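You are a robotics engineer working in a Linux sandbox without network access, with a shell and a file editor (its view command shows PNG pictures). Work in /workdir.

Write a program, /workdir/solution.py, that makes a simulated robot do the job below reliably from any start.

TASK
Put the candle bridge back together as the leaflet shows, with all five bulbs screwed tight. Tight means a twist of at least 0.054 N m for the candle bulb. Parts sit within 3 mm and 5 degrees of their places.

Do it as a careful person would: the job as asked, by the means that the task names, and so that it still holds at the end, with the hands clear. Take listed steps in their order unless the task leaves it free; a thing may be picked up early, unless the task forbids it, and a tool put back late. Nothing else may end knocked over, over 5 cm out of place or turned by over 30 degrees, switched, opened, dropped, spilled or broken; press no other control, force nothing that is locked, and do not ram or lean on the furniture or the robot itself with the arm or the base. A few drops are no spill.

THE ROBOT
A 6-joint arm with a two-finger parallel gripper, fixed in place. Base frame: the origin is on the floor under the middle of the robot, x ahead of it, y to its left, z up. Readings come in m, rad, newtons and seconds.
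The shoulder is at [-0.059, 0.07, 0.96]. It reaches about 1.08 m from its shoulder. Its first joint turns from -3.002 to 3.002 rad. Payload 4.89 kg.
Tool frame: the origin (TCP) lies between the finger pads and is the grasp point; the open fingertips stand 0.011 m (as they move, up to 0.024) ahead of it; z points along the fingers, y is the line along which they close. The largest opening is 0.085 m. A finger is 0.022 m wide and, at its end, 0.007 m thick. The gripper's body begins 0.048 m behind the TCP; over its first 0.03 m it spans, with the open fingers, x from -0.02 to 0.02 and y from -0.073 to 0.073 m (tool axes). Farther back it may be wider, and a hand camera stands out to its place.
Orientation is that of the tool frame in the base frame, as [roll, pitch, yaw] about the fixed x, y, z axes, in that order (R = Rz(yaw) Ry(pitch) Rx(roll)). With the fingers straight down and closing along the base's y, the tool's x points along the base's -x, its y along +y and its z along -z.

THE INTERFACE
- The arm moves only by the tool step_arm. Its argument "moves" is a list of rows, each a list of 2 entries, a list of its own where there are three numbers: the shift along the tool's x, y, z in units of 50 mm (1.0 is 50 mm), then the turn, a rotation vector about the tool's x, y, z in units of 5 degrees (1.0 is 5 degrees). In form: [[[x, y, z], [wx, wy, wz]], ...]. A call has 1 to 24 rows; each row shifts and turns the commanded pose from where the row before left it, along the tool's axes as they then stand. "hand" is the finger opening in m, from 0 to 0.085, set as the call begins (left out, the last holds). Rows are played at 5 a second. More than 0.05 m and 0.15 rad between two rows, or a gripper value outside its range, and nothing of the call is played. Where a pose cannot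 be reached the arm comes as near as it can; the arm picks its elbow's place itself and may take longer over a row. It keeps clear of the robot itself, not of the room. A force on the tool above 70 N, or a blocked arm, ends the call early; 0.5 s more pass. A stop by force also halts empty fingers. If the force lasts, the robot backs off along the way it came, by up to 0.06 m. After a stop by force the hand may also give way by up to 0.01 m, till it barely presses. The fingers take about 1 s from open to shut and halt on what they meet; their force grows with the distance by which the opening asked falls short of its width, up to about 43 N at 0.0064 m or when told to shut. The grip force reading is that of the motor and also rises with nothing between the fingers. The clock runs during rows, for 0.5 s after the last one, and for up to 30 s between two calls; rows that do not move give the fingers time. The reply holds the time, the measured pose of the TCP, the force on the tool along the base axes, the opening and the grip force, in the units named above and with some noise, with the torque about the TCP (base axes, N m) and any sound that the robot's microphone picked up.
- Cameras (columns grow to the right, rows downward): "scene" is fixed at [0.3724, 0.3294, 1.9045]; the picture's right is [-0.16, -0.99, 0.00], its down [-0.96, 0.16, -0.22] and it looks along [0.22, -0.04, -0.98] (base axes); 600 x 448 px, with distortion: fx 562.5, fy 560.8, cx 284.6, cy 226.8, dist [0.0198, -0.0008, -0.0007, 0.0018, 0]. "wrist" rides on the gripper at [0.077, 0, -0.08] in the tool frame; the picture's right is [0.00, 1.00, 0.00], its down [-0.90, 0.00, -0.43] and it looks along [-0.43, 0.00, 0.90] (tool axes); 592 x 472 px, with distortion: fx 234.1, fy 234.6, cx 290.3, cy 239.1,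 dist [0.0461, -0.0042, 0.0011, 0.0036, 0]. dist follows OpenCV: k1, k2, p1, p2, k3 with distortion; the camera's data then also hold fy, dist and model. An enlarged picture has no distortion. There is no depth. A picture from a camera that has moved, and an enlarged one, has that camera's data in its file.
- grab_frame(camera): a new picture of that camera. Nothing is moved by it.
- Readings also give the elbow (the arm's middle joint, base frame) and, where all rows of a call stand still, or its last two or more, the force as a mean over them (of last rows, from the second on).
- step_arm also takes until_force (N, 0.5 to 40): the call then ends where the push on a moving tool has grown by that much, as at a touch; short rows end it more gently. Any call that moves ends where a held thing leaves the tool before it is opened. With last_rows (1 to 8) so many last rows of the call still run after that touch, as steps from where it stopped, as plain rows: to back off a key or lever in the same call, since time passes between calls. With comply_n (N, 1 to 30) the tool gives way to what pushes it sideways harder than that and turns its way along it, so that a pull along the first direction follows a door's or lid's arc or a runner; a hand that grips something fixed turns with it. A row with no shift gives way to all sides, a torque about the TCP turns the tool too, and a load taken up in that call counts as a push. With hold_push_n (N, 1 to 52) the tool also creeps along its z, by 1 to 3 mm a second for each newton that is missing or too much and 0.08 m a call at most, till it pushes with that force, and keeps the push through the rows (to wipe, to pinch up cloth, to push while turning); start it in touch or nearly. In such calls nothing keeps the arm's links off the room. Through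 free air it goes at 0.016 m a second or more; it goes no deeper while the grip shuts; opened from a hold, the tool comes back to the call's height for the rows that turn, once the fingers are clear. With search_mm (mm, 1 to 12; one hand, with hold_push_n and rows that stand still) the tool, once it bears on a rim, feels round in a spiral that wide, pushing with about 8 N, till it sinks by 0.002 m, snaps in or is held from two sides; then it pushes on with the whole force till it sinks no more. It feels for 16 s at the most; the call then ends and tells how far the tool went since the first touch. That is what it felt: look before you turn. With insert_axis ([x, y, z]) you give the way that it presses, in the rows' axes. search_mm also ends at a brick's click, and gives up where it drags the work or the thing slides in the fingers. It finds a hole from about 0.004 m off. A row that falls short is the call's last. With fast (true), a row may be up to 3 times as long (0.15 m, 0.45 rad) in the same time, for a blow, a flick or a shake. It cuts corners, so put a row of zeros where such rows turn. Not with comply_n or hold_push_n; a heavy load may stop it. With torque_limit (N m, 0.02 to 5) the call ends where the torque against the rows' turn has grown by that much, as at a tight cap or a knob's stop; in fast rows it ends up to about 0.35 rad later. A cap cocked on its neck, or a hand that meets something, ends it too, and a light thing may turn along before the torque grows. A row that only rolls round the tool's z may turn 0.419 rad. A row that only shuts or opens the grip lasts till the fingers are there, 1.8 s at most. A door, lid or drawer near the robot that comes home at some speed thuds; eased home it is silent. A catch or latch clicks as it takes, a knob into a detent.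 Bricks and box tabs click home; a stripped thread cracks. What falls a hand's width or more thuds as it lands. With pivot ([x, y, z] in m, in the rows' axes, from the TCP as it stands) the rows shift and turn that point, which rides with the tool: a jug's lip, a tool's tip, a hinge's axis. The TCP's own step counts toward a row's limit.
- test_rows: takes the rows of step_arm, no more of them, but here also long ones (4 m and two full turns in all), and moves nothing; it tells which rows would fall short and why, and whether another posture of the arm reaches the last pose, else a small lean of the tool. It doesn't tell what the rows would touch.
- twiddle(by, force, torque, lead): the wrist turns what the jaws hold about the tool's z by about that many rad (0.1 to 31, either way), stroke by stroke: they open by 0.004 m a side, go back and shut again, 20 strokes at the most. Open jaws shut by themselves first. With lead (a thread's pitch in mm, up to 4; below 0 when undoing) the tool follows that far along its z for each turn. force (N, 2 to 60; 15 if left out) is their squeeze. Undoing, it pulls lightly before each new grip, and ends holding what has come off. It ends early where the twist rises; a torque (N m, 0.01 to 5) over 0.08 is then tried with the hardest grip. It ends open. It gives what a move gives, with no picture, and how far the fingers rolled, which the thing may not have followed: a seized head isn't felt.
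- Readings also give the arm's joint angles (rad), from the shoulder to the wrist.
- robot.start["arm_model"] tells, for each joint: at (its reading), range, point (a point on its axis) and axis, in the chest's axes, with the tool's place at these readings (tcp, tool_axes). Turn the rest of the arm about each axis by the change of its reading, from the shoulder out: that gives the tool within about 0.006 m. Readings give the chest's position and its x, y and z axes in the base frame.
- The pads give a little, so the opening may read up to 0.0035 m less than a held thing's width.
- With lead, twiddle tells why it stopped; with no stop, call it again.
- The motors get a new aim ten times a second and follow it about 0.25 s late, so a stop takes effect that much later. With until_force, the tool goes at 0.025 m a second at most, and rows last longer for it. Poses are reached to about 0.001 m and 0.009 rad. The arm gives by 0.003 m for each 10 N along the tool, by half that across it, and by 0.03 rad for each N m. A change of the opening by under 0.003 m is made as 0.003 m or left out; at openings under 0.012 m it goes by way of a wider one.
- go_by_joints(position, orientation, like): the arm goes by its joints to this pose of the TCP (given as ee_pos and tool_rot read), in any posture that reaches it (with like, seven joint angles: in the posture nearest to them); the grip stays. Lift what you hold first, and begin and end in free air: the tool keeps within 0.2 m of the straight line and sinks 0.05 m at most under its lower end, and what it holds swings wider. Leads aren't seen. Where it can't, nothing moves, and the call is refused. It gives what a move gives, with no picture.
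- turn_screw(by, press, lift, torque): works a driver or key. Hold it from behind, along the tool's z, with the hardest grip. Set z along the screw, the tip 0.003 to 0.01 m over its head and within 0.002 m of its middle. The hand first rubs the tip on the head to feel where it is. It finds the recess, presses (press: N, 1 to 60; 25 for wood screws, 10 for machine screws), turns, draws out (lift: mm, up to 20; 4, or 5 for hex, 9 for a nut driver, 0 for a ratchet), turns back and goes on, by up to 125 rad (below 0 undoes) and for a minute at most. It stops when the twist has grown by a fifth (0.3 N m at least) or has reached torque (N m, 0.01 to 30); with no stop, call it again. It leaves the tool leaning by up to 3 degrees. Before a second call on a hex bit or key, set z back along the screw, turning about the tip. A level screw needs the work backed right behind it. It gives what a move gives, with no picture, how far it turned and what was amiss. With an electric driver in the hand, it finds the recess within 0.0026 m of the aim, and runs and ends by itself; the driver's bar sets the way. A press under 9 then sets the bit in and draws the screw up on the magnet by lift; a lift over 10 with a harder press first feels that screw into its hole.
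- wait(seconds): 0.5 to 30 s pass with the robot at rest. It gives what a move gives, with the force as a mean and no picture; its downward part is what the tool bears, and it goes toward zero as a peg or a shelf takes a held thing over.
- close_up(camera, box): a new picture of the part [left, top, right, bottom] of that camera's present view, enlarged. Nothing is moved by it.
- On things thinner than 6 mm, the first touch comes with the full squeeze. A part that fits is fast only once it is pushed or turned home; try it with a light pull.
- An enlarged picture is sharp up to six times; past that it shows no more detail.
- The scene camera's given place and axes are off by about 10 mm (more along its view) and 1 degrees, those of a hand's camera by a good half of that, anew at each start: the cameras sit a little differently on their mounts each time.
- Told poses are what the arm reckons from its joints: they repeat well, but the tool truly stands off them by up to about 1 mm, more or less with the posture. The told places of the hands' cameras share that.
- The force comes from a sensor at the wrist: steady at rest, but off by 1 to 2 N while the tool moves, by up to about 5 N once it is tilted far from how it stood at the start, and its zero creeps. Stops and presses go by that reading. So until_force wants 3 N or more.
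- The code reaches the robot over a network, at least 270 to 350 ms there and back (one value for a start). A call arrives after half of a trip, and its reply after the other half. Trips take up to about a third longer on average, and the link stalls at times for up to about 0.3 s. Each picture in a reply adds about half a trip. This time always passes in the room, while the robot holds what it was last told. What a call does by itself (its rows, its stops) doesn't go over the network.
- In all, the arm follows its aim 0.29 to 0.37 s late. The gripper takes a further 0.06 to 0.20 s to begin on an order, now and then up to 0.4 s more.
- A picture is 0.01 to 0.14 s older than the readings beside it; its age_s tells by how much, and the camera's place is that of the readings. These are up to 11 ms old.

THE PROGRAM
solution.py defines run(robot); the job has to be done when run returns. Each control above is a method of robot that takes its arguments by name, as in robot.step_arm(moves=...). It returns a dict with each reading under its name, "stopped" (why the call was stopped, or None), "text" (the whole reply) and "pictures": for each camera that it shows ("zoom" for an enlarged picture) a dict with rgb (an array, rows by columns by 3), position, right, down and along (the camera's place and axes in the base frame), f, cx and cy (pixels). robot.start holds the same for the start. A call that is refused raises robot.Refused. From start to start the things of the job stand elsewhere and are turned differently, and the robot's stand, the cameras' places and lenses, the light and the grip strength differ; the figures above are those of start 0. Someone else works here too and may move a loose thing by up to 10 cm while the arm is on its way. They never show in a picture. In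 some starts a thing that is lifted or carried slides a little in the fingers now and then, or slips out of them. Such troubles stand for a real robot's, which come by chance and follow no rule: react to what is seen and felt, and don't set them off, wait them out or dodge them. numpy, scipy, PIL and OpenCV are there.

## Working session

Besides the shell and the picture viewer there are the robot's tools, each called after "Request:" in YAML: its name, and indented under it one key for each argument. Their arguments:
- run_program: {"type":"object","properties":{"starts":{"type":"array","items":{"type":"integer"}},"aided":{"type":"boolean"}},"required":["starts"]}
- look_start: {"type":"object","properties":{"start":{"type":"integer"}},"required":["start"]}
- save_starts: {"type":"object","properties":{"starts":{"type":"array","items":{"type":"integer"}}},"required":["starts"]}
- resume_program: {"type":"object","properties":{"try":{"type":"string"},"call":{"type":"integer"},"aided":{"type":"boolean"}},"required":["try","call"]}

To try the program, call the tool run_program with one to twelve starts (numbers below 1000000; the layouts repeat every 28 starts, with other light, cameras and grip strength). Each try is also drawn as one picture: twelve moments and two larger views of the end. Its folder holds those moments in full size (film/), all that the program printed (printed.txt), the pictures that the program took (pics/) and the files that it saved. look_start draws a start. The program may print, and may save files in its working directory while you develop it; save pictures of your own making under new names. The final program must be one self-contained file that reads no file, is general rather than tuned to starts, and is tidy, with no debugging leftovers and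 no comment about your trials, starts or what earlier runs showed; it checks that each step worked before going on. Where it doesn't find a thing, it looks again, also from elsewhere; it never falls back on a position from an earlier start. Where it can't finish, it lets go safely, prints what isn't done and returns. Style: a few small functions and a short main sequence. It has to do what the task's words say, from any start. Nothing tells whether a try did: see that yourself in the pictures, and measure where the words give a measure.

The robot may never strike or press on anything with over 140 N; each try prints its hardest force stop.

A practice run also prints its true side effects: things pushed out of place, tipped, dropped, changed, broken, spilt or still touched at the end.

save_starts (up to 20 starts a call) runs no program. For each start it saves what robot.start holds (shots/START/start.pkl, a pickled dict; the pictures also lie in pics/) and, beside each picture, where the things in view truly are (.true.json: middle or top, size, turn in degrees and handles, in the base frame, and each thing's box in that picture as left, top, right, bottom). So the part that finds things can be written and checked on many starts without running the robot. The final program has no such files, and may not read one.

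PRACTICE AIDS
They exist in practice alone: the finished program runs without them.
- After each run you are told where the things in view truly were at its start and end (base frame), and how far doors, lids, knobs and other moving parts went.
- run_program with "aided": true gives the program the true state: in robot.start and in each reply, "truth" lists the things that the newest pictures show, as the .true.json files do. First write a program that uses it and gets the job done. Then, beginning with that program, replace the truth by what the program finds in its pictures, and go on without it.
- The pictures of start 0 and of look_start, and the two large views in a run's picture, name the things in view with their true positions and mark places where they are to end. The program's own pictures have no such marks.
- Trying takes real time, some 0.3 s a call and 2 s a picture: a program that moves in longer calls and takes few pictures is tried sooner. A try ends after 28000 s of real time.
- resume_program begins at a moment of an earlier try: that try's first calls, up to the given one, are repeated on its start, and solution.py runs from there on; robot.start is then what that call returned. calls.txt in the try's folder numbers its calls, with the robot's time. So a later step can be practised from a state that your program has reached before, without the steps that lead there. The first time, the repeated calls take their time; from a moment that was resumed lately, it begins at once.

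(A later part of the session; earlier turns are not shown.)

```bash
cd /workdir && cat src/60_scene.py src/65_parts.py
```

```text
# ---------------------------------------------------------------- what stands on the table

BOARDS = PEG_BOARD, HOLE_BOARD, VALVE_RACK
MOUNT_SPREAD = np.diag([6 * MM, 6 * MM, 10 * MM, 0.7 * DEG, 0.7 * DEG, 0.7 * DEG])


def random_yaws(count):
    return pose(axes=turn(UP * RANDOM.uniform(0, 2 * np.pi, (count, 1))))


def standing_at(search, rest, count=4000):
    """The best pose by colour of a large thing, whose pose at the origin is given."""
    seeds = search.seeds(random_yaws(count) @ rest)
    return search.best(seeds, on_table(15 * MM, 8 * DEG)) if len(seeds) else None


def settle(thing, views, others):
    """Fit a large standing thing to its edges; returns how well it fits."""
    align(thing, views, others, on_table(8 * MM, 3 * DEG))
    return refine(thing, views, others, on_table(10 * MM, 3 * DEG, 2 * MM), (4, 2.5, 1.5))


def settle_either_way(shape, frame, views, others):
    """Fit a board as it stands and turned round; returns the better fit and the board."""
    tries = [Thing(shape, frame @ pose(axes=turn(UP * flip))) for flip in (0, np.pi)]
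    return max(((settle(thing, views, others), thing) for thing in tries), key=lambda fit: fit[0])


def find_large(shape, rest, views, others):
    """Look for the bridge or the leaflet anywhere in the views."""
    search = ColourSearch(shape, views)
    search.rule_out(others, 10 * MM)
    for _ in range(3):
        frame = standing_at(search, rest, 8000)
        thing = None if frame is None else Thing(shape, frame)
        if thing and settle(thing, views, others) > 0.35 and search.share(thing) > 0.35:
            return thing
    raise Trouble(f'the {shape.name} is not in view')


def find_slabs(views, bridge):
    """Rough poses of the three wooden slabs that stand beside the bridge."""
    search, frames = ColourSearch(HOLE_BOARD, views), []
    search.rule_out([bridge])
    for _ in BOARDS:
        frames.append(standing_at(search, pose(bridge.pose[2, 3] * UP)))
        if frames[-1] is None:
            raise Trouble('a board is not in view')
        search.rule_out([Thing(HOLE_BOARD, frames[-1])], 20 * MM)
    return frames


def name_boards(frames, views, others):
    """The peg board, the hole board and the valve rack, told apart by how well they fit at the slabs' poses."""
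    fits = []
    for shape in BOARDS:
        search = ColourSearch(shape, views)
        search.rule_out(others)
        tries = [settle_either_way(shape, search.improve(frame, on_table(10 * MM, 4 * DEG), 5, 80), views, others) for frame in frames]
        fits.append([(support + search.share(board), board) for support, board in tries])
    NOTE('boards', np.array([[score for score, _ in row] for row in fits]))
    best = max(([fits[kind][slab] for kind, slab in enumerate(order)] for order in itertools.permutations(range(3))),
               key=lambda choice: sum(score for score, _ in choice))
    if min(score for score, _ in best) < 1:
        raise Trouble('a board is not in view')
    return [thing for _, thing in best]


def seen_alone(bridge, view, others):
    """Where the bridge seems to stand in one view, whatever the camera's error; and how well it fits there."""
    alone = Thing(BRIDGE, bridge.pose)
    for edges in edges_of(alone, [view], others, 25 * MM):
        across = np.linalg.svd((view.eye - alone.middle)[None])[2][1:]
        shifts = np.array(list(itertools.product(np.arange(-25, 26) * MM, repeat=2))) @ across
        alone.pose = shifted(alone.pose, shifts[edges.score(shifts @ edges.normals.T).argmax()])
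    return alone, refine(alone, [view], others, free_pose(8 * MM, 1.5 * DEG), (4, 3, 3, 2, 2, 1.5, 1, 1))


def calibrate(bridge, views, others):
    """Find the camera's true place on the hand from views of the bridge that differ in the hand's attitude."""
    camera = views[0].camera
    spread = np.concatenate([MOUNT_SPREAD.diagonal(), on_table(20 * MM, 2 * DEG, 20 * MM).diagonal()])

    def errors(values):
        camera.mount, change = np.split(values * spread, 2)
        points = carry(nudged(bridge.pose, change, bridge.middle), BRIDGE_MARKS)
        return np.concatenate([values, *[(view.project(points)[0] - pixels).ravel() for view, pixels in seen]])

    for _ in range(2):
        fits = [(view, *seen_alone(bridge, view, others)) for view in views]
        seen = [(view, view.project(carry(alone.pose, BRIDGE_MARKS))[0]) for view, alone, support in fits if support > 0.6]
        camera.mount, change = np.split(least_squares(errors, np.zeros(12), loss='soft_l1').x * spread, 2)
        bridge.pose = nudged(bridge.pose, change, bridge.middle)
    return refine(bridge, views, others, on_table(5 * MM, 1 * DEG, 5 * MM), (2, 1.5, 1, 1, 0.7, 0.7, 0.7), MOUNT_SPREAD)

# ---------------------------------------------------------------- finding the loose parts

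RESTING_LEANS = {RING: [0], FIR: [0, 0, 99], TOADSTOOL: [0, 0, 70], SLEEVE: [0, 0, 90], BULB: [90, 90, 90, 0]}
FLOORS, BLOCK_TOPS = [0, 0, 0, 0, 11, 12, 21], [21, 45, 72, 99]
PEG_LENGTH = {RING: 0, SLEEVE: 0, FIR: 12 * MM, TOADSTOOL: 12 * MM, BULB: 10.3 * MM}


def set_down(shape, leans, floors):
    """Poses of a part that leans by these angles, in random directions, with its lowest point at these heights."""
    frames = random_yaws(len(leans)) @ pose(axes=turn(X * leans[:, None]))
    return shifted(frames, (floors - carry(frames, shape.hull)[..., 2].min(1))[:, None] * UP)


def misfit(shape, frames, things):
    """How far the part floats over the things or sinks into them (a peg may be in a hole), for each pose."""
    gaps = distance_to(things, carry(frames, shape.hull), 30 * MM)
    peg = (shape.hull[:, 2] < PEG_LENGTH[shape] - 0.05 * MM) & (frames[:, 2, 2, None] > 0.98)
    return np.maximum(gaps.min(1), -np.where(peg, 0, gaps).min(1))


def end_over_end(part):
    return Thing(part.shape, nudged(part.pose, np.concatenate([[0, 0, 0], np.pi * part.pose[:3, 0]]), part.middle))


def fit_part(part, views, others, spread):
    """Fit a part that is roughly in place to the edges in the views, without spinning it; returns how well it fits."""
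    views, across = [view for view in views if view.holds(part.middle)], part.pose[:3, 0]
    align(part, views, others, spread / 2)
    support = refine(part, views, others, spread, (1.5, 1, 0.6, 0.5))
    part.pose = pose(part.pose[:3, 3], axes_from(part.axis, across))
    return support


def plainly_gone(part, views):
    """Tells whether the views show other colours where a part should be."""
    matched, seen = ColourSearch(part.shape, views).tally(part.pose[None])
    return matched[0] < -0.1 * part.shape.one_side and matched[0] < -0.3 * seen[0]


def likeliest(search, seeds, spread, table, others):
    """The part that the best seeds lead to, either way round, and its merit from colour, edges and footing."""
    shape, fits = search.shape, []
    seeds = seeds[np.argsort(-search.match(seeds))[:60]]
    seeds = seeds[np.argsort(np.maximum(misfit(shape, seeds, [table, *others]), 3 * MM), kind='stable')[:3]]
    first = Thing(shape, search.best(seeds, 1.7 * spread))
    for part in [first, end_over_end(first)] if shape in (RING, BULB) else [first]:
        part.pose = search.improve(part.pose, spread, 5, 100)
        support = fit_part(part, search.maps, others, spread + free_pose(0.3 * MM, 0.5 * DEG))
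        unsound = ramp(misfit(shape, part.pose[None], [table, *others])[0], 2 * MM, 12 * MM)
        upside_down = part.axis[2] < -0.5
        fits.append((support + 0.3 * search.share(part) - 0.3 * unsound - 0.12 * upside_down, part))
    return max(fits, key=lambda fit: fit[0])


def find_kind(shape, views, table, known, region, thorough):
    """All parts of one kind whose middles lie in a region (a test for points); a thorough search includes the bridge."""
    search, found, misses, count = ColourSearch(shape, views), [], 0, 3000 if thorough else 1200
    bridges = [thing for thing in known if thing.shape is BRIDGE]
    search.rule_out(without(known, *bridges) if thorough and shape is not TOADSTOOL else known, but='wood')
    search.rule_out(bridges if shape is SLEEVE and not thorough else [])

    def seeds(leans):
        floors = table.pose[2, 3] + RANDOM.choice(FLOORS + BLOCK_TOPS if thorough else FLOORS, count) * MM
        frames = search.seeds(set_down(shape, leans * DEG, floors))
        return frames[region(carry(frames, shape.middle[None])[:, 0])]

    while misses < (10 if thorough else 4):
        resting, leaning = seeds(RANDOM.choice(RESTING_LEANS[shape], count)), seeds(RANDOM.uniform(0, 115, count))
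        if min(len(resting), len(leaning)) < 3 or search.match(resting).max() < 0.12 * shape.one_side:
            break
        merit, part = likeliest(search, resting, on_table(3 * MM, 7 * DEG), table, known + found)
        if merit < 1.05:
            other_merit, other = likeliest(search, leaning, free_pose(3 * MM, 7 * DEG), table, known + found)
            if other_merit > merit + 0.06:
                merit, part = other_merit, other
        if merit > 0.62 and search.share(part) > 0.1:
            found.append(part)
        else:
            misses += 1
        search.rule_out([part])
    return found


def find_parts(views, table, known, region, thorough=False):
    """The loose parts that the views show in a region."""
    for view in views:
        view.hide_behind(known)
    found = []
    for shape in RESTING_LEANS:
        found += find_kind(shape, views, table, known + found, region, thorough)
    return found


def fit_in_hand(part, view):
    """The held part as it was taken, unless the picture plainly shows that it has slid; and the fit's merit."""
    search, fits = ColourSearch(part.shape, [view]), []

    def spread(shift, lean):
        return np.diag([shift * MM, 0.3 * MM, shift * MM, 0.4 * lean * DEG, lean * DEG, 0.4 * lean * DEG]) @ in_axes(view.tool)

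    for doubt, shift, lean in (0, 0.7, 2), (0.04, 2, 4), *[(0.08, 3, 8), (0.08, 6, 16), (0.08, 10, 30)] * 3:
        seen = Thing(part.shape, part.pose)
        if shift > 2:
            align(seen, [view], [], spread(shift, lean) / 2, search)
        support = fit_part(seen, [view], [], spread(min(shift, 2), min(lean, 5)))
        fits.append((support + 0.2 * search.share(seen) - doubt, seen))
        if len(fits) > 2 and max(merit for merit, _ in fits) > 0.9:
            break
    return max(fits, key=lambda fit: fit[0])
```

```bash
cd /workdir && cat src/70_plan.py src/75_grasp.py
```

```text
# ---------------------------------------------------------------- planning paths and viewpoints

TRAVEL_ROOM = 25 * MM


def room_on_way(joints, opening, things, load=None):
    """Room for arm, hand and load (its hull in the tool frame) in each posture."""
    tools = tool_at(joints)
    room = np.minimum(room_for_arm(joints, things, TRAVEL_ROOM), room_for_hand(tools, opening, things, TRAVEL_ROOM))
    return room if load is None else np.minimum(room, distance_to(things, carry(tools, load), TRAVEL_ROOM).min(-1))


def postures_above(joints):
    """A posture itself, and some with the tool higher up, drawn in or set upright."""
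    tool = tool_at(joints)
    inward = unit((SHOULDER - tool[:3, 3]) * [1, 1, 0])
    options = [joints]
    for rise in 0.04, 0.09, 0.15, 0.22, 0.3, 0.38:
        tries = joints_for(shifted(tool, rise * UP + np.array([0, 0.15, 0.4, 0.8])[:, None] * rise * inward))
        options += list(tries[np.isfinite(tries[:, 0])][:1])
    swing, lift, bend, _, _, roll = joints
    options += [np.array([swing, lift - back, bend, lift - back + bend, np.pi / 2, roll]) for back in (0.25, 0.5)]
    return options + [joints - [0, back, 0, back, 0, 0] for back in (0.25, 0.5)]


def route(start, goal, opening, things, load=None):
    """The shortest clear way between two postures that is found over raised postures at both ends."""
    ends = tool_at(np.array([start, goal]))
    end_room = room_on_way(np.array([start, goal]), opening, things, load)
    ways = [np.array([start, first, last, goal]) for first in postures_above(start) for last in postures_above(goal)]
    for way in sorted(ways, key=lambda way: length(np.diff(tool_at(way)[:, :3, 3], axis=0)).sum()):
        rows = np.vstack([start, *[joint_line(a, b) for a, b in zip(way, way[1:]) if np.any(a != b)]])
        dense = np.vstack([np.linspace(a, b, 3, endpoint=False) for a, b in zip(rows, rows[1:])] + [goal])
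        from_ends = length(tool_at(dense)[:, None, :3, 3] - ends[:, :3, 3])
        needed = np.minimum((end_room - 1 * MM + 0.15 * np.maximum(from_ends - 0.01, 0)).min(1), 0.9 * TRAVEL_ROOM)
        if np.all(room_on_way(dense, opening, things, load) >= np.maximum(needed, min(end_room.min() - 1 * MM, 3 * MM))):
            return rows[1:]
    raise Trouble('no clear way for the arm')


def effort(start, joints):
    """A measure of how long the arm takes from one posture to others."""
    return length((joints - start) * [1, 1, 1, 0.6, 0.6, 0.4])


def viewpoints(arm, points, distance, slant, things, screens, earlier=(), novelty=0.0):
    """Postures, best first, from which the camera sees the points past the screens at about this slant.

    They look from another side than the earlier views; with novelty the hand is also turned differently.
    """
    grid = np.array(list(itertools.product(np.arange(0, 360, 30), (8, 22, 36, 50), np.arange(0, 360, 30), (1, 1.3))))
    outward = heading(grid[:, 0] * DEG, (90 - grid[:, 1]) * DEG)
    eyes = points.mean(0) + outward * distance * grid[:, 3:]
    gaze = pose(arm.camera_on_tool[:3, 3], turn(-9 * DEG * Y))
    tools = pose(eyes, axes_from(-outward, heading(grid[:, 2] * DEG))) @ inverse(gaze)
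    joints = joints_for(tools)
    cost = 1.5 * np.abs(grid[:, 1] * DEG - slant) + 0.4 * effort(arm.joints, joints) + grid[:, 3]
    for view in earlier:
        cost += 3 * np.maximum(40 * DEG - angle(outward, view.eye - points.mean(0)), 0)
        cost += novelty * np.maximum(110 * DEG - length(turn_between(tools, view.tool)), 0)
    order = np.flatnonzero(np.isfinite(cost) & (tools[:, 2, 2] < -0.5))
    order = order[room_on_way(joints[order], WIDE_OPEN, things) > 0.95 * TRAVEL_ROOM]
    places, index = np.unique(eyes[order], axis=0, return_inverse=True)
    hidden = 1 - in_sight(points + 0 * places[:, None], places[:, None], screens).mean(-1)
    return joints[order[np.argsort(cost[order] + 4 * hidden[index.ravel()])]]


# ---------------------------------------------------------------- planning grasps and releases

# A grip is the tool's pose in the frame of the held part.
ASIDE_LEANS = {RING: [0], SLEEVE: [0, 90], BULB: [90], FIR: [99], TOADSTOOL: [70]}
STEEPEST = 62 * DEG
LIFT, HOVER, RETREAT, LET_GO = 80 * MM, 22 * MM, 55 * MM, 8 * MM

Grasp = namedtuple('Grasp', 'cost frame grip width opening')


class Seat(namedtuple('Seat', 'shape x y entry depth')):
    """A place on the bridge (mm): where a part's foot meets it, and how much lower the part ends."""

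    def frame(self, bridge, sunk=None):
        return bridge.pose @ pose(np.array([self.x, self.y, self.entry - (self.depth if sunk is None else sunk / MM)]) * MM)

    def __str__(self):
        return f'{self.shape.name} at {self.x:+d} mm'


SEATS = [*[Seat(shape, *post, depth) for shape, depth in ((RING, 64), (SLEEVE, 60), (BULB, 10.3)) for post in POSTS],
         *[Seat(shape, *place, 12) for shape, place in zip((FIR, FIR, TOADSTOOL), BRIDGE_HOLES)]]


def spins(count):
    return pose(axes=turn(UP * np.linspace(0, 2 * np.pi, count, endpoint=False)[:, None]))


def tilt(tools):
    return angle(tools[..., :3, 2], -UP)


def grips_at(points, axes, side, depth, widths):
    """Grips that have points of a part this far beside the pads' middle and behind their tips."""
    on_pad = np.column_stack([side, 0 * side, fingertip(widths) - depth])
    return pose(points - np.einsum('nij,nj->ni', axes, on_pad), axes)


def outer_radii(shape, step):
    """Heights along a turned part, and its radius at each."""
    outline = np.vstack([spaced(a, b, step / 3) for a, b in shape.pieces[0].sides])
    radii = np.zeros(int(shape.high[2] / step) + 1)
    np.maximum.at(radii, np.int32(outline[:, 1] / step), outline[:, 0])
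    return (np.arange(len(radii)) + 0.5) * step, radii


def crosswise_grips(shape, for_seat):
    """Grips across a part, with their widths and costs; for seating, only those on its widest stretch."""
    step = 0.5 * MM
    heights, radii = outer_radii(shape, step)
    widest = heights[radii > radii.max() - 0.1 * MM]
    stations = widest.mean() + np.arange(-9, 10) * (18 * MM if shape is SLEEVE else 6 * MM)
    within = widest if for_seat else heights
    slant, station, side, depth = np.array(list(itertools.product(
        np.arange(*((-170, 181) if not for_seat else (-60, 61) if shape is RING else (-10, 61)), 10) * DEG,
        stations[(stations > within[0]) & (stations < within[-1])],
        np.array([0, -4, 4, -7, 7]) * MM, np.array([2, 4, 6, 9, 14]) * MM))).T
    axes = turn(Y * (np.pi - slant)[:, None])
    along = heights - station[:, None]
    beside, behind = np.abs(side[:, None] + along * axes[:, 2, :1]), depth[:, None] - along * axes[:, 2, 2:]
    under_pad = (beside < 10 * MM) & (behind > 1 * MM) & (behind < 35 * MM)
    half = np.where(under_pad, radii, 0).max(1)
    touching = step * np.sum(under_pad & (radii > half[:, None] - 0.3 * MM), 1)
    off_pad = np.hypot(np.maximum(beside - 12 * MM, 0), np.maximum(-behind - 1 * MM, 0))
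    wider = np.sqrt(np.maximum(radii ** 2 - off_pad ** 2, 0).max(1)) - half
    widths = 2 * (radii.max() - np.floor((radii.max() - half) / MM) * MM)
    grips = grips_at(station[:, None] * UP, axes, side, depth, widths)
    body = hand_spheres(2 * radii.max())
    clear = room_for_spheres(carry(grips, body[:, :3]), body[:, 3], [Thing(shape, pose())], 5 * MM) > 1 * MM
    costs = (1.5 * ramp(touching, np.clip(np.ptp(widest), 5 * MM, 16 * MM), 0) + 0.03 * np.abs(side) / MM + 0.04 * (14 - depth / MM)
             + 0.015 * np.abs(station - max(widest.mean(), widest[-1] - 15 * MM)) / MM + 0.5 * wider / MM
             + for_seat * (slant / STEEPEST) ** 2)
    keep = clear & (wider < 0.8 * MM) & (touching >= (4 * MM if for_seat else 1 * MM)) & (half > 3.5 * MM)
    return grips[keep], widths[keep], costs[keep]


def lengthwise_grips(shape):
    """Grips from end to end of a slender part, with their widths and costs."""
    skew, roll, side, depth = np.array(list(itertools.product(
        np.arange(-16, 17, 4) * DEG, np.arange(-180, 180, 15) * DEG, np.arange(-8, 9, 2) * MM, np.array([3.5, 5.5]) * MM))).T
    span = shape.high[2]
    axes = turn(X * np.pi / 2) @ turn(UP * skew[:, None]) @ turn(Y * roll[:, None])
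    across, down = (span / 2 * np.abs(axes[:, 2, k]) for k in (0, 2))
    widths = np.round(span * np.cos(skew) / MM) * MM
    costs = 0.5 + 0.1 * (np.abs(side) + across) / MM + 3 * np.abs(skew) + 0.2 * (5.5 - depth / MM)
    keep = np.abs(side) + across < 8.5 * MM
    return grips_at(span / 2 * UP, axes, side, depth + down, widths)[keep], widths[keep], costs[keep]


@functools.cache
def grips_for(shape, for_seat):
    """Grips, their widths and their costs: those by which a part can be seated, or all by which it can be moved."""
    families = [crosswise_grips(shape, for_seat)] + ([] if for_seat or shape is RING else [lengthwise_grips(shape)])
    return [np.concatenate(column) for column in zip(*families)]


def way_up(tools):
    """The most upright direction along which the fingers slide off a part."""
    closing = tools[..., :3, 1]
    return unit(UP - closing * closing[..., 2:])


def room_above(tools, ways, heights, opening, things, enough=12 * MM):
    """Least room for hand and arm while the tool rises along some ways to these heights."""
    room = np.full(len(tools), np.inf)
    for height in heights:
        alive = np.flatnonzero(room > 0)
        raised = shifted(tools[alive], height * ways[alive])
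        room[alive] = np.minimum(room[alive], room_for_hand(raised, opening, things, enough))
        if height in (heights[0], heights[-1]):
            room[alive] = np.minimum(room[alive], room_for_arm(joints_for(raised), things, enough))
    return room


def cheapest(prior, extra, batch, patience):
    """Index and cost of a good option. Extra costs are worked out batch by batch, in the order of the prior ones."""
    order = np.argsort(prior)[:np.isfinite(prior).sum()]
    best, lowest = None, np.inf
    while len(order) and patience and prior[order[0]] < lowest - 0.2:
        some, order = order[:batch], order[batch:]
        costs = prior[some] + extra(some)
        if costs.min() < lowest:
            best, lowest = some[costs.argmin()], costs.min()
        patience -= best is not None
        batch *= 1 if best is not None or batch > 2000 else 2
    return best, lowest


def strain(tools):
    """What tool poses cost by their nearness to the joints' limits; without end where they are out of reach."""
    joints = joints_for(tools)
    margin = np.minimum(joints - JOINT_LOW, JOINT_HIGH - joints).min(1)
    return np.where(np.isfinite(margin), 0.5 * ramp(margin, 0.4, 0), np.inf)


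def best_release(frames, costs, grip, width, rise, things):
    """The best of some poses in which a held part can be brought down from a height and let go; and its cost."""
    tools, body = frames @ grip, hand_spheres(width)

    def extra(some):
        low = room_for_hand(tools[some], width + LET_GO, things, 3 * MM)
        cost, at = np.full(len(some), np.inf), tools[some[low > 1 * MM]]
        room = room_above(at, 0 * at[:, 0, :3] + UP, np.linspace(rise / 7, rise, 7), width + LET_GO, things, 6 * MM)
        spare = room_for_spheres(carry(at, body[:, :3]), body[:, 3], things, 25 * MM)
        cost[low > 1 * MM] = np.where(room > 1.5 * MM, 2 * ramp(room, 6 * MM, 0) + ramp(spare, 25 * MM, 0), np.inf)
        return cost + ramp(low, 3 * MM, 0)

    best, cost = cheapest(costs + strain(tools), extra, 36, 3)
    return (None if best is None else frames[best]), cost


def turning(tools, start):
    """What it costs to turn the hand from one pose to others."""
    return 0.3 * np.sqrt(length(turn_between(start, tools)))


def release_on_seat(seat, bridge, grip, width, things, start):
    """The best pose in which to let go of a part at its seat: fully home if the hand has room for that."""
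    depth = 5 * MM if seat.shape is BULB else seat.depth * MM
    shorts = [short for short in np.array([0, 4, 10, 20, 30]) * MM if short < 0.5 * depth]
    frames = np.concatenate([seat.frame(bridge, depth - short) @ spins(36) for short in shorts])
    costs = np.repeat(shorts, 36) / (15 * MM) + turning(frames @ grip, start)
    return best_release(frames, costs, grip, width, depth + RETREAT, things)


def free_spots(table, things, count=6):
    """Places on the table, best first, that are far from other things and within easy reach."""
    spots = carry(table.pose, np.array(list(itertools.product(np.arange(0.12, 1, 0.02), np.arange(0.07, 0.55, 0.02), [0]))))
    room = np.minimum(*(distance_to(without(things, table), spots + height * UP, 0.11) for height in (10 * MM, 80 * MM)))
    cost = -room + 0.5 * np.maximum(np.abs(length((spots - SHOULDER)[:, :2]) - 0.6) - 0.12, 0)
    cost += 0.5 * np.maximum(0.14 - carry(inverse(table.pose), spots)[:, 1], 0)
    cost[room < 45 * MM] = np.inf
    return spots[np.argsort(cost)[:min(count, np.isfinite(cost).sum())]]


def lowest_of_hand(tools, opening):
    """Height of the hand's lowest point in each tool pose."""
    spheres = np.vstack([finger_spheres(opening)[0], hand_spheres(opening)])
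    return (carry(tools, spheres[:, :3])[..., 2] - spheres[:, 3]).min(-1)


def release_aside(shape, spots, grip, width, things, start):
    """The best pose in which to lay a part down at one of the spots: as it would rest, or else nearly so."""
    leans = np.repeat(np.unique([*ASIDE_LEANS[shape], 0, 30, 45, 60, 75, 90]), 24)
    attitudes = pose(axes=turn(X * leans[:, None] * DEG)) @ np.tile(spins(24), (len(leans) // 24, 1, 1))
    lowest = carry(attitudes, shape.hull)[..., 2].min(1)
    drops = np.maximum(lowest - lowest_of_hand(attitudes @ grip, width + LET_GO) + 1.5 * MM, 0)
    attitudes = shifted(attitudes, (drops - lowest)[:, None] * UP - carry(attitudes, shape.middle[None])[:, 0] * [1, 1, 0])
    topples = np.minimum(np.abs(leans[:, None] - ASIDE_LEANS[shape]).min(1), np.where((leans == 0) & (shape is not BULB), 30, 90))
    tools = attitudes @ grip
    costs = (tilt(tools) / STEEPEST) ** 2 + 2 * np.abs(tools[:, 2, 1]) + drops / (3 * MM) + topples / 15
    chosen = np.argsort(np.where(tilt(tools) < STEEPEST, costs, np.inf))[:12]
    frames = (pose(spots)[:, None, None] @ spins(8)[:, None] @ attitudes[chosen]).reshape(-1, 4, 4)
    costs = (np.resize(costs[chosen], len(frames)) + turning(frames @ grip, start) / 2 + np.linspace(0, 0.3, len(frames))
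             + 0.3 * dot(frames[:, :3, 2], unit(frames[:, :3, 3] - SHOULDER)))
    return best_release(frames, costs, grip, width, LIFT, things)


def best_openings(tools, width, things):
    """For each grasp of a part of this width: what the lack of room costs, and the opening to come in with."""
    costs, openings, alive = np.full(len(tools), np.inf), np.zeros(len(tools)), np.arange(len(tools))
    for gap, price in (1.5 * MM, 1.2), (2.5 * MM, 0.6), (5 * MM, 0):
        gap = min(gap, (WIDE_OPEN - width) / 2)
        low = room_for_hand(tools[alive], width + 2 * gap, things, 3 * MM)
        alive, low = alive[low > 1.2 * MM], low[low > 1.2 * MM]
        room = room_above(tools[alive], way_up(tools[alive]), np.array([4, 12, 22, 35, 55, 80]) * MM, width + 2 * gap, things, 5 * MM)
        cost = np.where(room > 1.2 * MM, price + 0.3 * ramp(low, 2.5 * MM, 1 * MM) + 1.5 * ramp(room, 5 * MM, 1 * MM), np.inf)
        better = cost < costs[alive]
        costs[alive[better]], openings[alive[better]] = cost[better], width + 2 * gap
    return costs, openings


def plan_grasp(part, others, for_seat, release_cost, failed):
    """The best grasp of a part, unlike the failed ones; release_cost(grip, width) tells what a grip costs later on."""
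    grips, widths, costs = grips_for(part.shape, for_seat)
    level = np.cross(UP + 1e-6 * X, part.axis)
    ends = [part, end_over_end(part)] if part.shape is SLEEVE and part.axis[2] < 0.9 else [part]
    frames = np.concatenate([pose(end.pose[:3, 3], axes_from(end.axis, np.cross(level, end.axis))) @ spins(24) for end in ends])
    frame_of, grip_of = np.indices((len(frames), len(grips))).reshape(2, -1)
    upright = (frames[:, 2, :3] @ grips[:, :3, 2].T).ravel() < -np.cos(STEEPEST)
    frame_of, grip_of = frame_of[upright], grip_of[upright]
    tools = frames[frame_of] @ grips[grip_of]
    prior = costs[grip_of] + (tilt(tools) / STEEPEST) ** 2 + 2 * np.abs(tools[:, 2, 1]) + strain(tools)
    for tool in failed:
        if length(tool[:3, 3] - part.middle) < 60 * MM:
            prior += 2 * (np.abs(tools[:, :3, 1] @ tool[:3, 1]) > 0.9) + 2 * (tools[:, :3, 2] @ tool[:3, 2] > 0.99)
    later = functools.cache(lambda index: release_cost(grips[index], widths[index]))
    openings = np.zeros(len(tools))

    def extra(some):
        now, total = np.full((2, len(some)), np.inf)
        for width in np.unique(widths[grip_of[some]]):
            alike = np.flatnonzero(widths[grip_of[some]] == width)
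            now[alike], openings[some[alike]] = best_openings(tools[some[alike]], width, others)
        for k in np.argsort(now + prior[some])[:np.isfinite(now).sum()]:
            total[k] = now[k] + later(grip_of[some[k]])
            if len(np.unique(grip_of[some[np.isfinite(total)]])) > 2:
                break
        return total

    best, cost = cheapest(prior, extra, 200, 4)
    return None if best is None else Grasp(cost, frames[frame_of[best]], grips[grip_of[best]], widths[grip_of[best]], openings[best])


def ways_out(part, table, solids, loose):
    """Directions in which a part can be pushed to an open place, how far that is, and what each costs."""
    edges = [np.arctan2(*solid.pose[1::-1, 0]) + np.arange(4) * np.pi / 2 for solid in solids if solid.distance(part.hull, 0.03).min() < 0.03]
    ways = heading(np.concatenate([*edges, np.arange(0, 360, 20) * DEG]))
    travels = np.arange(0, 0.36, 0.01)
    places = part.hull[::3] + ways[:, None, None] * travels[:, None, None]
    walls, crowd = (distance_to(things, places, 30 * MM).min(-1) for things in (solids, loose))
    inside = carry(inverse(table.pose), places)[..., :2]
    rims = np.minimum(inside.min((2, 3)), 0.6 - inside[..., 1].max(2))
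    passable = np.cumprod(walls > np.minimum(walls[:, :1], 0) - 5 * MM, 1) > 0
    costs = (travels / 0.1 + 4 * ramp(np.minimum(walls, crowd), 28 * MM, 0) + 6 * ramp(rims, 0.12, 0.04)
             + 2 * np.maximum.accumulate(ramp(crowd, 0, -3 * MM), 1) + 3 * np.maximum.accumulate(ramp(walls, -1 * MM, -5 * MM), 1))
    costs[~passable | (travels < 25 * MM) | (rims < 0.04)] = np.inf
    return ways, travels[costs.argmin(1)], costs.min(1)


def plan_sweep(part, table, solids, loose, fixed):
    """First and last pose of the shut fingers for pushing a part out of a tight place."""
    ways, travels, costs = ways_out(part, table, solids, loose)
    standing = [other for other in loose if other.axis[2] > 0.9]
    leans = np.vstack([[0, 0, 0], *[lean * DEG * heading(np.arange(4) * np.pi / 2) for lean in (12, 24)]])
    attitudes = (pose(axes=turn(leans))[:, None] @ spins(12) @ pose(axes=turn(np.pi * Y))).reshape(-1, 4, 4)
    tips = carry(attitudes, fingertip(0) * UP[None])[:, 0] * [1, 1, 0] + lowest_of_hand(attitudes, 0)[:, None] * UP
    way, attitude, side, back = np.array(list(itertools.product(
        np.argsort(costs)[:8], range(len(attitudes)), range(-12, 13, 4), (18, 24, 30, 38, 46)))).T
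    foot = part.middle * [1, 1, 0] + (part.hull[:, 2].min() + 3 * MM) * UP
    starts = pose(foot + 0 * ways[way], axes_from(UP, ways[way])) @ shifted(
        attitudes[attitude], np.column_stack([-back, side, 0 * side]) * MM - tips[attitude])
    pushes = ways[way] * (travels[way] + (back - 15) * MM)[:, None]
    prior = (costs[way] + np.abs(side) / 8 + back / 60 + 2 * tilt(starts) + 0.5 * np.abs(attitudes[attitude, 1, 1])
             + strain(starts) + strain(shifted(starts, pushes)))

    def extra(some):
        room = room_above(starts[some], 0 * pushes[some] + UP, np.array([0, 6, 14, 25, 45, 80]) * MM, 0, [part, *loose, *fixed], 4 * MM)
        free = np.flatnonzero(room > 1.5 * MM)
        room[free] = np.minimum(room[free], room_above(starts[some[free]], pushes[some[free]], np.linspace(1, 0.05, 14), 0, fixed + standing, 4 * MM))
        return np.where(room > 1.5 * MM, ramp(room, 3 * MM, 1.5 * MM), np.inf)

    best, _ = cheapest(prior, extra, 200, 3)
    return None if best is None else (starts[best], shifted(starts[best], pushes[best]))
```

```bash
cd /workdir && cat src/80_job.py
```

```text
# ---------------------------------------------------------------- knowing the table

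TABLE_HEIGHT_GUESS = 0.74


def box_corners(middle, half):
    return middle + np.array(list(itertools.product((-1, 1), repeat=3))) * half


def table_grey(views, aim):
    """The colour in which the camera shows the bare table."""
    around = aim + 0.35 * np.sqrt(RANDOM.random((3000, 1))) * heading(RANDOM.uniform(0, 2 * np.pi, 3000))
    colours = np.vstack([sample(view.smooth * view.free[..., None], view.project(around)[0]) for view in views])
    colours = colours[colours.min(1) > 5]
    tint = np.ptp(np.log(colours), axis=1)
    return np.median(colours[tint < np.median(tint)], 0)


class Workplace:
    """The arm together with what it knows of the table, and its ways of finding that out."""

    def __init__(self, robot):
        self.arm = Arm(robot)
        self.bridge = self.table = self.leaflet = self.held = None
        self.boards, self.furniture, self.loose, self.filled = [], [], [], []
        self.grip = np.eye(4)

    def seated(self, bridge, but=None):
        return [Thing(seat.shape, seat.frame(bridge)) for seat in self.filled if seat != but]

    @property
    def solids(self):
        return [self.bridge, *self.boards, self.leaflet, *self.seated(self.bridge)]

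    @property
    def fixed(self):
        return self.solids + self.furniture

    @property
    def things(self):
        return self.fixed + self.loose

    def travel(self, goal, opening=None):
        """Go to a posture on a clear way."""
        arm = self.arm
        load = self.held and carry(inverse(self.grip), self.held.hull)
        rows = route(arm.joints, goal, max(arm.opening, opening or 0), self.things, load)
        stopped = arm.follow(tool_at(rows), **({} if opening is None else {'hand': opening}))
        if stopped:
            raise Trouble(stopped)

    def view_of(self, points, frame_points, distance, slant, earlier=(), novelty=0.0, subject=None):
        """Go to a good viewpoint for some points (of a subject) and take a picture that holds the frame points."""
        screens = without(self.things, subject)
        for joints in viewpoints(self.arm, points, distance, slant * DEG, self.things, screens, earlier, novelty)[:4]:
            try:
                self.travel(joints, WIDE_OPEN)
            except Trouble:
                continue
            return self.arm.look(frame_points)
        raise Trouble('no viewpoint can be reached')

    def overview(self, aim, turned):
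        """Three wide views from high over a place."""
        arm = self.arm
        bearing = np.arctan2(*(aim - SHOULDER)[1::-1]) + turned
        ahead, left = heading(bearing), heading(bearing + np.pi / 2)
        middle = (SHOULDER + ahead * np.clip(length((aim - SHOULDER)[:2]) - 0.06, 0.4, 0.62)) * [1, 1, 0]
        height = aim[2] + 0.45
        arm.move(shifted(arm.tool, (height - arm.tool[2, 3]) * UP), 0.04, hand=WIDE_OPEN)
        views = []
        for side in np.array([1, 0, -1]) * np.copysign(0.27, (arm.tool[:3, 3] - middle) @ left):
            goal = joints_for(pose(middle + side * left + height * UP, axes_from(-UP, -ahead)))
            if np.isfinite(goal[0]):
                arm.follow(tool_at(joint_line(arm.joints, goal)))
                views.append(arm.look())
        return views

    def find_fixtures(self):
        """Find bridge, boards and leaflet in wide views of the place that the room's camera is aimed at."""
        scene, views = self.arm.robot.start['pictures']['scene'], []
        aim = scene['position'] + np.array(scene['along']) * (TABLE_HEIGHT_GUESS - scene['position'][2]) / scene['along'][2]
        for turned in 0, 0.5, -0.5:
            views += self.overview(aim, turned)
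            self.arm.camera.grey = table_grey(views, aim)
            try:
                self.bridge = find_large(BRIDGE, pose(aim[2] * UP), views, [])
                refine(self.bridge, views, [], on_table(10 * MM, 3 * DEG, 10 * MM), (4, 3, 2, 2), MOUNT_SPREAD)
                self.boards = name_boards(find_slabs(views, self.bridge), views, [self.bridge])
                leaning = pose(self.bridge.pose[2, 3] * UP, turn(X * LEAFLET_SLOPE))
                self.leaflet = find_large(LEAFLET, leaning, views, [self.bridge, *self.boards])
                return views
            except Trouble as trouble:
                print(f'looking again: {trouble}')
        raise Trouble('the work place was not recognised')

    def locate_table(self):
        """The valve rack is fixed to the table, with its left side towards the bridge."""
        rack = self.boards[2]
        if carry(inverse(rack.pose), self.bridge.middle)[0] > 0:
            rack.pose = rack.pose @ pose(axes=turn(np.pi * UP))
        frame = rack.pose @ TABLE_FROM_RACK
        frame[2, 3] = self.bridge.pose[2, 3]
        self.table = Thing(TABLE, frame)
        self.furniture = [self.table, Thing(SURROUNDINGS, frame)]

    def bridge_views(self, distances_and_slants):
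        """Views of the whole bridge from different sides, with the hand turned differently."""
        marks, outline, views = carry(self.bridge.pose, BRIDGE_MARKS) + 25 * MM * UP, self.bridge.hull, []
        for distance, slant in distances_and_slants:
            views.append(self.view_of(marks, outline + 0.1 * (outline - self.bridge.middle), distance, slant, views, 1.0))
        return views

    def table_views(self, columns=3, rows=2, distance=0.42, slant=5):
        """Views that cover the table's working part, patch by patch."""
        views, half = [], np.array([0.5 / columns + 0.025, 0.25 / rows + 0.035, 0.02])
        for column in range(columns):
            for row in range(rows)[::-1 if column % 2 else 1]:
                middle = np.array([0.02 + (column + 0.5) / columns, 0.01 + 0.5 * (row + 0.5) / rows, 0.03])
                patch = carry(self.table.pose, box_corners(middle, half))
                views.append(self.view_of((patch + patch.mean(0)) / 2, patch, distance, slant, views[-1:] if slant > 20 else ()))
        return views

    def get_bearings(self):
        """Find the large things, calibrate the camera on the bridge, measure them again and find the parts."""
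        wide = self.find_fixtures()
        self.locate_table()
        before = self.bridge.pose
        close = self.bridge_views([(0.33, 10), (0.28, 40), (0.4, 40), (0.28, 40), (0.33, 25), (0.28, 40)])
        calibrate(self.bridge, close, [self.leaflet])
        for thing in *self.boards, self.leaflet, *self.furniture:
            thing.pose = self.bridge.pose @ inverse(before) @ thing.pose
        settle(self.leaflet, wide + close, [self.bridge])
        views = self.table_views()
        self.boards = name_boards([board.pose for board in self.boards], views, [self.bridge, self.leaflet])
        self.locate_table()
        self.loose = find_parts(close + views, self.table, self.solids, self.on_the_table)

    def on_the_table(self, points):
        local = carry(inverse(self.table.pose), points)
        return np.all((local > [0, -0.015, -0.01]) & (local < [1.15, 0.7, 0.25]), -1)

    def survey(self, thorough):
        """Find everything anew; a thorough survey looks more closely, and from the sides."""
        views = self.table_views(4, 3, 0.3, 25) if thorough else self.table_views()
        screens = [self.leaflet, *self.boards]
        if refine(self.bridge, views, self.solids, on_table(2 * MM, 0.5 * DEG), (2, 1.5, 1)) < 0.5:
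            self.bridge = find_large(BRIDGE, pose(self.table.pose[2, 3] * UP), views, screens[:1])
            self.bridge.pose[2, 3] = self.table.pose[2, 3]
        for thing in screens:
            if refine(thing, views, self.solids, on_table(2 * MM, 0.5 * DEG), (2, 1.5, 1)) < 0.4:
                settle(thing, views, self.solids)
        views += self.bridge_views([(0.3, 35), (0.3, 35)])
        self.loose = find_parts(views, self.table, self.solids, self.on_the_table, thorough)
        NOTE('survey', thorough, self.loose)

    def inspect(self, part):
        """Look at a part from two sides and find anew what lies around it; returns the part as it is now."""
        middle, views = part.middle, []
        for slant in 20, 35:
            frame_points = box_corners(middle, np.array([0.07, 0.07, 0.03]))
            views.append(self.view_of(part.hull[::5], frame_points, 0.25, slant, views, subject=part))
        for thing in self.bridge, *self.boards:
            refine(thing, views, self.things, on_table(1 * MM, 0.2 * DEG), (2, 1, 0.7))

        def near(points):
            return self.on_the_table(points) & (length((points - middle)[..., :2]) < 70 * MM)

        before = [old for old in self.loose if near(old.middle)]
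        rest = without(self.loose, *before)
        on_bridge = self.bridge.distance(part.hull, 5 * MM).min() < 3 * MM and middle[2] > self.table.pose[2, 3] + 22 * MM
        found = find_parts(views, self.table, self.solids + rest, near, on_bridge)
        hidden = [old for old in without(before, part) if not plainly_gone(old, views)
                  and all(length(new.middle - old.middle) > 20 * MM for new in found if new.shape is old.shape)]
        self.loose = rest + found + hidden
        NOTE('inspect', part, found, hidden)
        alike = [new for new in found if new.shape is part.shape]
        if not alike:
            raise Trouble(f'the {part.shape.name} is not where it was')
        return min(alike, key=lambda new: length(new.middle - middle))

    def measure_grip(self):
        """See how the held part sits in the fingers."""
        part = Thing(self.held, self.arm.tool @ inverse(self.grip))
        view = self.arm.look(np.vstack([part.middle + 1.3 * (part.hull - part.middle), box_corners(part.middle, 15 * MM)]), False)
        merit, seen = fit_in_hand(part, view)
        NOTE('held', seen, merit, (seen.middle - part.middle) @ view.tool[:3, :3] / MM, angle(seen.axis, part.axis) / DEG)
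        if merit < 0.45:
            raise Trouble(f'the {part.shape.name} is not seen in the fingers')
        self.grip = inverse(seen.pose) @ view.tool

    def bridge_in(self, view):
        """Follow the bridge if it has slid. Returns it as it seems to stand from the posture of this view."""
        fits = []
        for reach in 0.5, 2, 5:
            bridge = Thing(BRIDGE, self.bridge.pose)
            screens = self.seated(bridge) + self.loose + ([Thing(self.held, view.tool @ inverse(self.grip))] if self.held else [])
            align(bridge, [view], screens, on_table(reach * MM, 0.2 * reach * DEG))
            fits.append((refine(bridge, [view], screens, on_table(1 * MM, 0.3 * DEG), (1.5, 1, 0.7)) - 0.02 * reach, bridge))
            if fits[-1][0] > 0.72:
                break
        support, bridge = max(fits, key=lambda fit: fit[0])
        NOTE('slid', np.array([fit[0] for fit in fits]), (bridge.middle - self.bridge.middle) / MM)
        if support < 0.35:
            raise Astray('the bridge is not where it was')
        self.bridge.pose = bridge.pose
        refine(bridge, [view], screens, free_pose(0.7 * MM, 0.15 * DEG), (1, 0.6, 0.5))
        NOTE('bridge', bridge)
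        return bridge

    def surroundings(self, seat):
        """Corners of the space around a seat that a picture of it should hold."""
        return box_corners(seat.frame(self.bridge, min(seat.depth, 30) * MM)[:3, 3], np.array([0.06, 0.06, 0.05]))

    def height_in(self, seat, view, bridge):
        """How far over its home a view shows the part in a seat; None if it shows none."""
        screens, search = [bridge, *self.seated(bridge, seat), *self.loose], ColourSearch(seat.shape, [view])
        spread, fits = np.diag([0.4 * MM, 0.4 * MM, 2 * MM, 1.5 * DEG, 1.5 * DEG, 0]), []
        for height in np.arange(0, seat.depth - 1, 5) * MM:
            part = Thing(seat.shape, seat.frame(bridge, seat.depth * MM - height))
            fits.append((fit_part(part, [view], screens, spread) + 0.2 * search.share(part), part))
            if fits[-1][0] > 0.8:
                break
        support, part = max(fits, key=lambda fit: fit[0])
        off = part.pose[:3, 3] - seat.frame(bridge)[:3, 3]
        NOTE('sits', part, support, off / MM, angle(part.axis, bridge.axis) / DEG)
        return off[2] if support > 0.55 and length(off[:2]) < 2.5 * MM else None


# ---------------------------------------------------------------- the job

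SCREW_HEIGHT, SET_IN, THREAD_PITCH = 32 * MM, 5 * MM, 1.8
TWIST = 0.13
HOME = 2.8 * MM


class Job(Workplace):
    """Handling of the parts."""

    def __init__(self, robot):
        super().__init__(robot)
        self.failed, self.tight = [], []

    # ---- choosing what to take

    def grasp_for_seat(self, part, seat):
        others = without(self.things, part)
        return plan_grasp(part, others, True, lambda grip, width: release_on_seat(
            seat, self.bridge, grip, width, others, self.arm.tool)[1], self.failed)

    def grasp_to_move(self, part):
        others, spots = without(self.things, part), free_spots(self.table, self.things)
        return plan_grasp(part, others, False, lambda grip, width: release_aside(
            part.shape, spots, grip, width, others, self.arm.tool)[1], self.failed)

    def sweep_for(self, part):
        return plan_sweep(part, self.table, self.solids, without(self.loose, part), self.fixed)

    def failures_at(self, part):
        return sum(length(tool[:3, 3] - part.middle) < 50 * MM for tool in self.failed)

    def crowding(self, part):
        """Grows as other things come near a part, and with the grasps that failed there."""
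        room = distance_to(without(self.things, part, self.table), part.hull[part.hull[:, 2] > part.middle[2]], 40 * MM).min()
        return self.failures_at(part) - room / (50 * MM)

    def easiest(self, seat):
        """The loose part that seems easiest to take for a seat."""
        parts = sorted((part for part in self.loose if part.shape is seat.shape), key=self.crowding)
        if not parts:
            raise Astray(f'no {seat.shape.name} is in view')
        for plan in functools.partial(self.grasp_for_seat, seat=seat), self.grasp_to_move, self.sweep_for:
            for part in parts if len(parts) > 1 else ():
                if plan(part):
                    return part
        return parts[0]

    # ---- taking and moving parts

    def rise(self, height, way=UP):
        stopped = self.arm.move(shifted(self.arm.tool, height * way), 0.015, until_force=20)
        if stopped:
            raise Trouble(stopped)

    def descend(self, tool, way, heights, force):
        """Come in along a way to a tool pose, through these heights (mm) over it; stop at a touch."""
        return self.arm.follow(shifted(tool, np.array(heights)[:, None] * MM * way), until_force=force)

    def pick(self, part, grasp):
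        """Take a part and lift it clear."""
        arm, tool = self.arm, grasp.frame @ grasp.grip
        way = way_up(tool)
        self.failed.append(tool)
        self.travel(joints_for(shifted(tool, LIFT * way)), grasp.opening)
        seen = Thing(part.shape, grasp.frame)
        view = arm.look(seen.middle + 1.5 * (seen.hull - seen.middle))
        support = fit_part(seen, [view], without(self.things, part), on_table(2 * MM, 3 * DEG * length(part.axis[:2])))
        NOTE('pre', seen, support, (seen.middle - part.middle) / MM)
        if support < 0.4:
            raise Trouble(f'the {part.shape.name} is not where it was')
        tool = seen.pose @ grasp.grip
        stopped = self.descend(tool, way, [65, 45, 25, 12, 8, 5, 2.5, 0], 8)
        short = length(arm.tool[:3, 3] - tool[:3, 3])
        if short < 3 * MM:
            arm.set_opening(0)
        NOTE('grip', stopped, short / MM, arm.opening / MM, grasp.width / MM, arm.force)
        grip = inverse(seen.pose) @ arm.tool
        got = short < 3 * MM and -4.5 * MM < arm.opening - grasp.width < 2.5 * MM
        if not got or self.descend(arm.tool, way, [3, 7, 12], 15):
            arm.set_opening(grasp.opening)
            self.rise(LIFT - short, way)
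            raise Trouble(f'the fingers did not get hold of the {part.shape.name}')
        self.loose.remove(part)
        self.held, self.grip = part.shape, grip
        self.rise(LIFT - 12 * MM, way)
        self.check_hold()
        self.failed.pop()

    def check_hold(self):
        if self.arm.opening < 3 * MM:
            name, self.held = self.held.name, None
            raise Astray(f'the {name} has slipped out of the fingers')

    def let_go(self, rise):
        self.check_hold()
        self.arm.set_opening(self.arm.opening + LET_GO)
        self.held = None
        self.rise(rise)

    def put_aside(self):
        """Lay the held part down at a free spot of the table."""
        arm, shape = self.arm, self.held
        frame, _ = release_aside(shape, free_spots(self.table, self.things), self.grip, arm.opening, self.things, arm.tool)
        if frame is None:
            raise Trouble(f'there is no place to lay the {shape.name} down')
        tool = frame @ self.grip
        self.travel(joints_for(shifted(tool, LIFT * UP)))
        stopped = self.descend(tool, UP, [55, 30, 15, 10, 7, 5, 2.5, 0], 5)
        NOTE('aside', Thing(shape, frame), stopped, (arm.tool - tool)[:3, 3] / MM, arm.force)
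        self.let_go(LIFT)
        self.loose.append(Thing(shape, frame))

    def sweep(self, part, start, end):
        """Push a part out of a tight place with the shut fingers."""
        arm = self.arm
        self.failed.append(start)
        self.travel(joints_for(shifted(start, LIFT * UP)), 0)
        stopped = self.descend(start, UP, [55, 30, 15, 8, 4, 0], 6) or arm.move(end, 0.008, until_force=10)
        pushed = arm.tool[:3, 3] - start[:3, 3]
        NOTE('sweep', stopped, pushed / MM, (end - start)[:3, 3] / MM, arm.force)
        arm.move(shifted(arm.tool, -min(3 * MM, length(pushed[:2])) * unit(end[:3, 3] - start[:3, 3])))
        self.rise(LIFT)
        part.pose = shifted(part.pose, pushed * [1, 1, 0] * ramp(length(pushed[:2]), 0, 30 * MM))

    def bring_into_open(self, part):
        """Lay a part that cannot be seated from where it lies somewhere else; or push it there; or clear its neighbour."""
        neighbours = sorted(without(self.loose, part), key=lambda other: length(other.middle - part.middle))
        for thing in [part] + [other for other in neighbours if length(other.middle - part.middle) < 90 * MM]:
            grasp = self.failures_at(thing) % 4 < 3 and self.grasp_to_move(thing)
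            if grasp:
                NOTE('plan', grasp)
                self.pick(thing, grasp)
                return self.put_aside()
            sweep = self.sweep_for(thing)
            if sweep:
                return self.sweep(thing, *sweep)
        self.failed.append(part.pose)
        raise Astray(f'the {part.shape.name} cannot be got at')

    # ---- seating parts

    def hover(self, seat):
        """Hold the part over its seat. Returns the bridge as seen from there, and the pose to bring the part to."""
        arm, bridge = self.arm, self.bridge
        for round_ in range(5):
            frame, _ = release_on_seat(seat, bridge, self.grip, arm.opening, self.things, arm.tool)
            if frame is None:
                raise Trouble(f'the {seat.shape.name} cannot be seated as it is held')
            above = pose(seat.frame(bridge, -HOVER)[:3, 3], frame[:3, :3]) @ self.grip
            if round_ and length(turn_between(arm.tool, above)) < 12 * DEG and length((above - arm.tool)[:3, 3]) < 15 * MM:
                return bridge, frame
            self.travel(joints_for(above))
            self.check_hold()
            self.measure_grip()
            bridge = self.bridge_in(arm.look(self.surroundings(seat)))
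        raise Trouble(f'the {seat.shape.name} keeps shifting in the fingers')

    def lower(self, seat, bridge, frame):
        """Lower the held part towards a pose in its seat, feeling for the way if it meets the rim; tells if it went in."""
        arm, up = self.arm, bridge.axis
        entry = pose(seat.frame(bridge, 0)[:3, 3], frame[:3, :3]) @ self.grip
        depth = length(frame[:3, 3] - seat.frame(bridge, 0)[:3, 3]) / MM + (3 if seat.shape is BULB else 0)
        heights = [12, 7, 4.5, 2.2, 0, *np.linspace(-2.2, -depth, int(depth / 5) + 2)]
        touched = self.descend(entry, up, heights, 6)
        sunk = (entry[:3, 3] - arm.tool[:3, 3]) @ up
        NOTE('insert', touched, sunk / MM, depth, (arm.tool - entry)[:2, 3] / MM, arm.force)
        self.check_hold()
        if touched and abs(sunk) < 3.5 * MM:
            reply = arm.feel(-up)
            sunk = (entry[:3, 3] - arm.tool[:3, 3]) @ up
            NOTE('feel', reply['stopped'], sunk / MM, (arm.tool - entry)[:2, 3] / MM, arm.force)
            self.check_hold()
        if touched and 3 * MM < sunk < 7.5 * MM if seat.shape is BULB else sunk > 7 * MM:
            return True
        self.rise(HOVER + sunk)
        return False

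    def insert(self, seat):
        """Bring the held part into its seat and let go of it."""
        if not any(self.lower(seat, *self.hover(seat)) for _ in range(4)):
            raise Trouble(f'the {seat.shape.name} does not go in')
        self.let_go(seat.depth * MM + RETREAT)
        self.filled.append(seat)

    def check_seat(self, seat, expected=0.0):
        """How far over its home the part stands in a seat. If that is not as expected, other sides are looked from."""
        views, heights = [self.arm.look(self.surroundings(seat))], []
        while True:
            heights.append(self.height_in(seat, views[-1], self.bridge_in(views[-1])))
            if heights[-1] is not None and abs(heights[-1] - expected) < HOME:
                return heights[-1]
            if len(views) == 3:
                break
            part = next(thing for thing, filled in zip(self.seated(self.bridge), self.filled) if filled == seat)
            views.append(self.view_of(part.hull[::5] + 5 * MM * UP, self.surroundings(seat), 0.22, 45, views))
        if heights.count(None) > 1:
            self.filled.remove(seat)
            raise Astray(f'the {seat.shape.name} is not in its seat')
        return np.median([height for height in heights if height is not None])

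    def turn_tight(self):
        """Turn the bulb between the fingers until it has resisted the twist twice running; tells if it did."""
        stops = 0
        for _ in range(6):
            reply = self.arm.read(self.arm.robot.twiddle(by=25, force=15, torque=TWIST, lead=THREAD_PITCH))
            NOTE('twiddle', reply['stopped'], reply['fingers rolled'], self.arm.tool[2, 3] / MM)
            if reply['stopped'] and 'twist' not in reply['stopped'] and 'too hard' not in reply['stopped']:
                return False
            stops = stops + 1 if reply['stopped'] else 0
            if stops == 2:
                return True
        return False

    def screw(self, seat):
        """Take the bulb that stands in its socket from above and turn it tight."""
        arm = self.arm
        tools = seat.frame(self.bridge, -SCREW_HEIGHT) @ spins(24) @ pose(axes=turn(np.pi * Y))
        tool = tools[np.argmin(strain(tools) + effort(arm.joints, np.nan_to_num(joints_for(tools))))]
        self.travel(joints_for(shifted(tool, RETREAT * UP)), 30 * MM)
        tool[:3, 3] = seat.frame(self.bridge_in(arm.look(self.surroundings(seat))), -SCREW_HEIGHT)[:3, 3]
        tight = not self.descend(tool, UP, [40, 25, 12, 4, 0], 8) and self.turn_tight()
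        arm.set_opening(30 * MM)
        self.rise(RETREAT)
        if self.check_seat(seat) > HOME or not tight:
            raise Trouble('the bulb is not tight yet')
        self.tight.append(seat)

    def done(self, seat):
        return seat in (self.tight if seat.shape is BULB else self.filled)

    def work_on(self, seat):
        """Take one step towards having a seat filled."""
        if seat in self.filled:
            self.check_seat(seat, seat.depth * MM - SET_IN)
            return self.screw(seat)
        part = self.inspect(self.easiest(seat))
        grasp = self.failures_at(part) % 4 < 2 and self.grasp_for_seat(part, seat)
        if not grasp:
            return self.bring_into_open(part)
        NOTE('plan', grasp)
        self.pick(part, grasp)
        self.insert(seat)
        if seat.shape is not BULB and self.check_seat(seat) > HOME:
            raise Trouble(f'the {seat.shape.name} is not home')

    def free_hand(self):
        """Get back to an empty hand in free air."""
        if room_on_way(self.arm.joints[None], self.arm.opening, self.things)[0] < 0.8 * TRAVEL_ROOM or self.held:
            self.rise(LIFT)
        if self.held:
            self.check_hold()
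            self.put_aside()

    def fill(self, seat):
        """Work on a seat until it is done; after a trouble, free the hand and, if something is astray, look around."""
        trouble, surveys = None, 0
        for _ in range(16):
            try:
                if trouble:
                    self.free_hand()
                if isinstance(trouble, Astray):
                    surveys += 1
                    self.survey(thorough=surveys > 1)
                trouble = None
                self.work_on(seat)
            except Trouble as new:
                print(f'{seat}: {new}')
                trouble = new
            if self.done(seat):
                return
            if surveys > 3:
                break
        raise Trouble(f'giving up on the {seat}')


    def look_over(self):
        """Step back and see that the parts which stand free are all still in their seats."""
        views = self.bridge_views([(0.3, 40), (0.3, 40)])
        bridges = [self.bridge_in(view) for view in views]
        for seat in [seat for seat in self.filled if seat.shape not in (RING, SLEEVE)]:
            if not any(abs(self.height_in(seat, *pair) or 1) < HOME for pair in zip(views, bridges)):
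                self.check_seat(seat)


def run(robot):
    job = Job(robot)
    job.get_bearings()
    for seat in SEATS:
        job.fill(seat)
    job.look_over()
```

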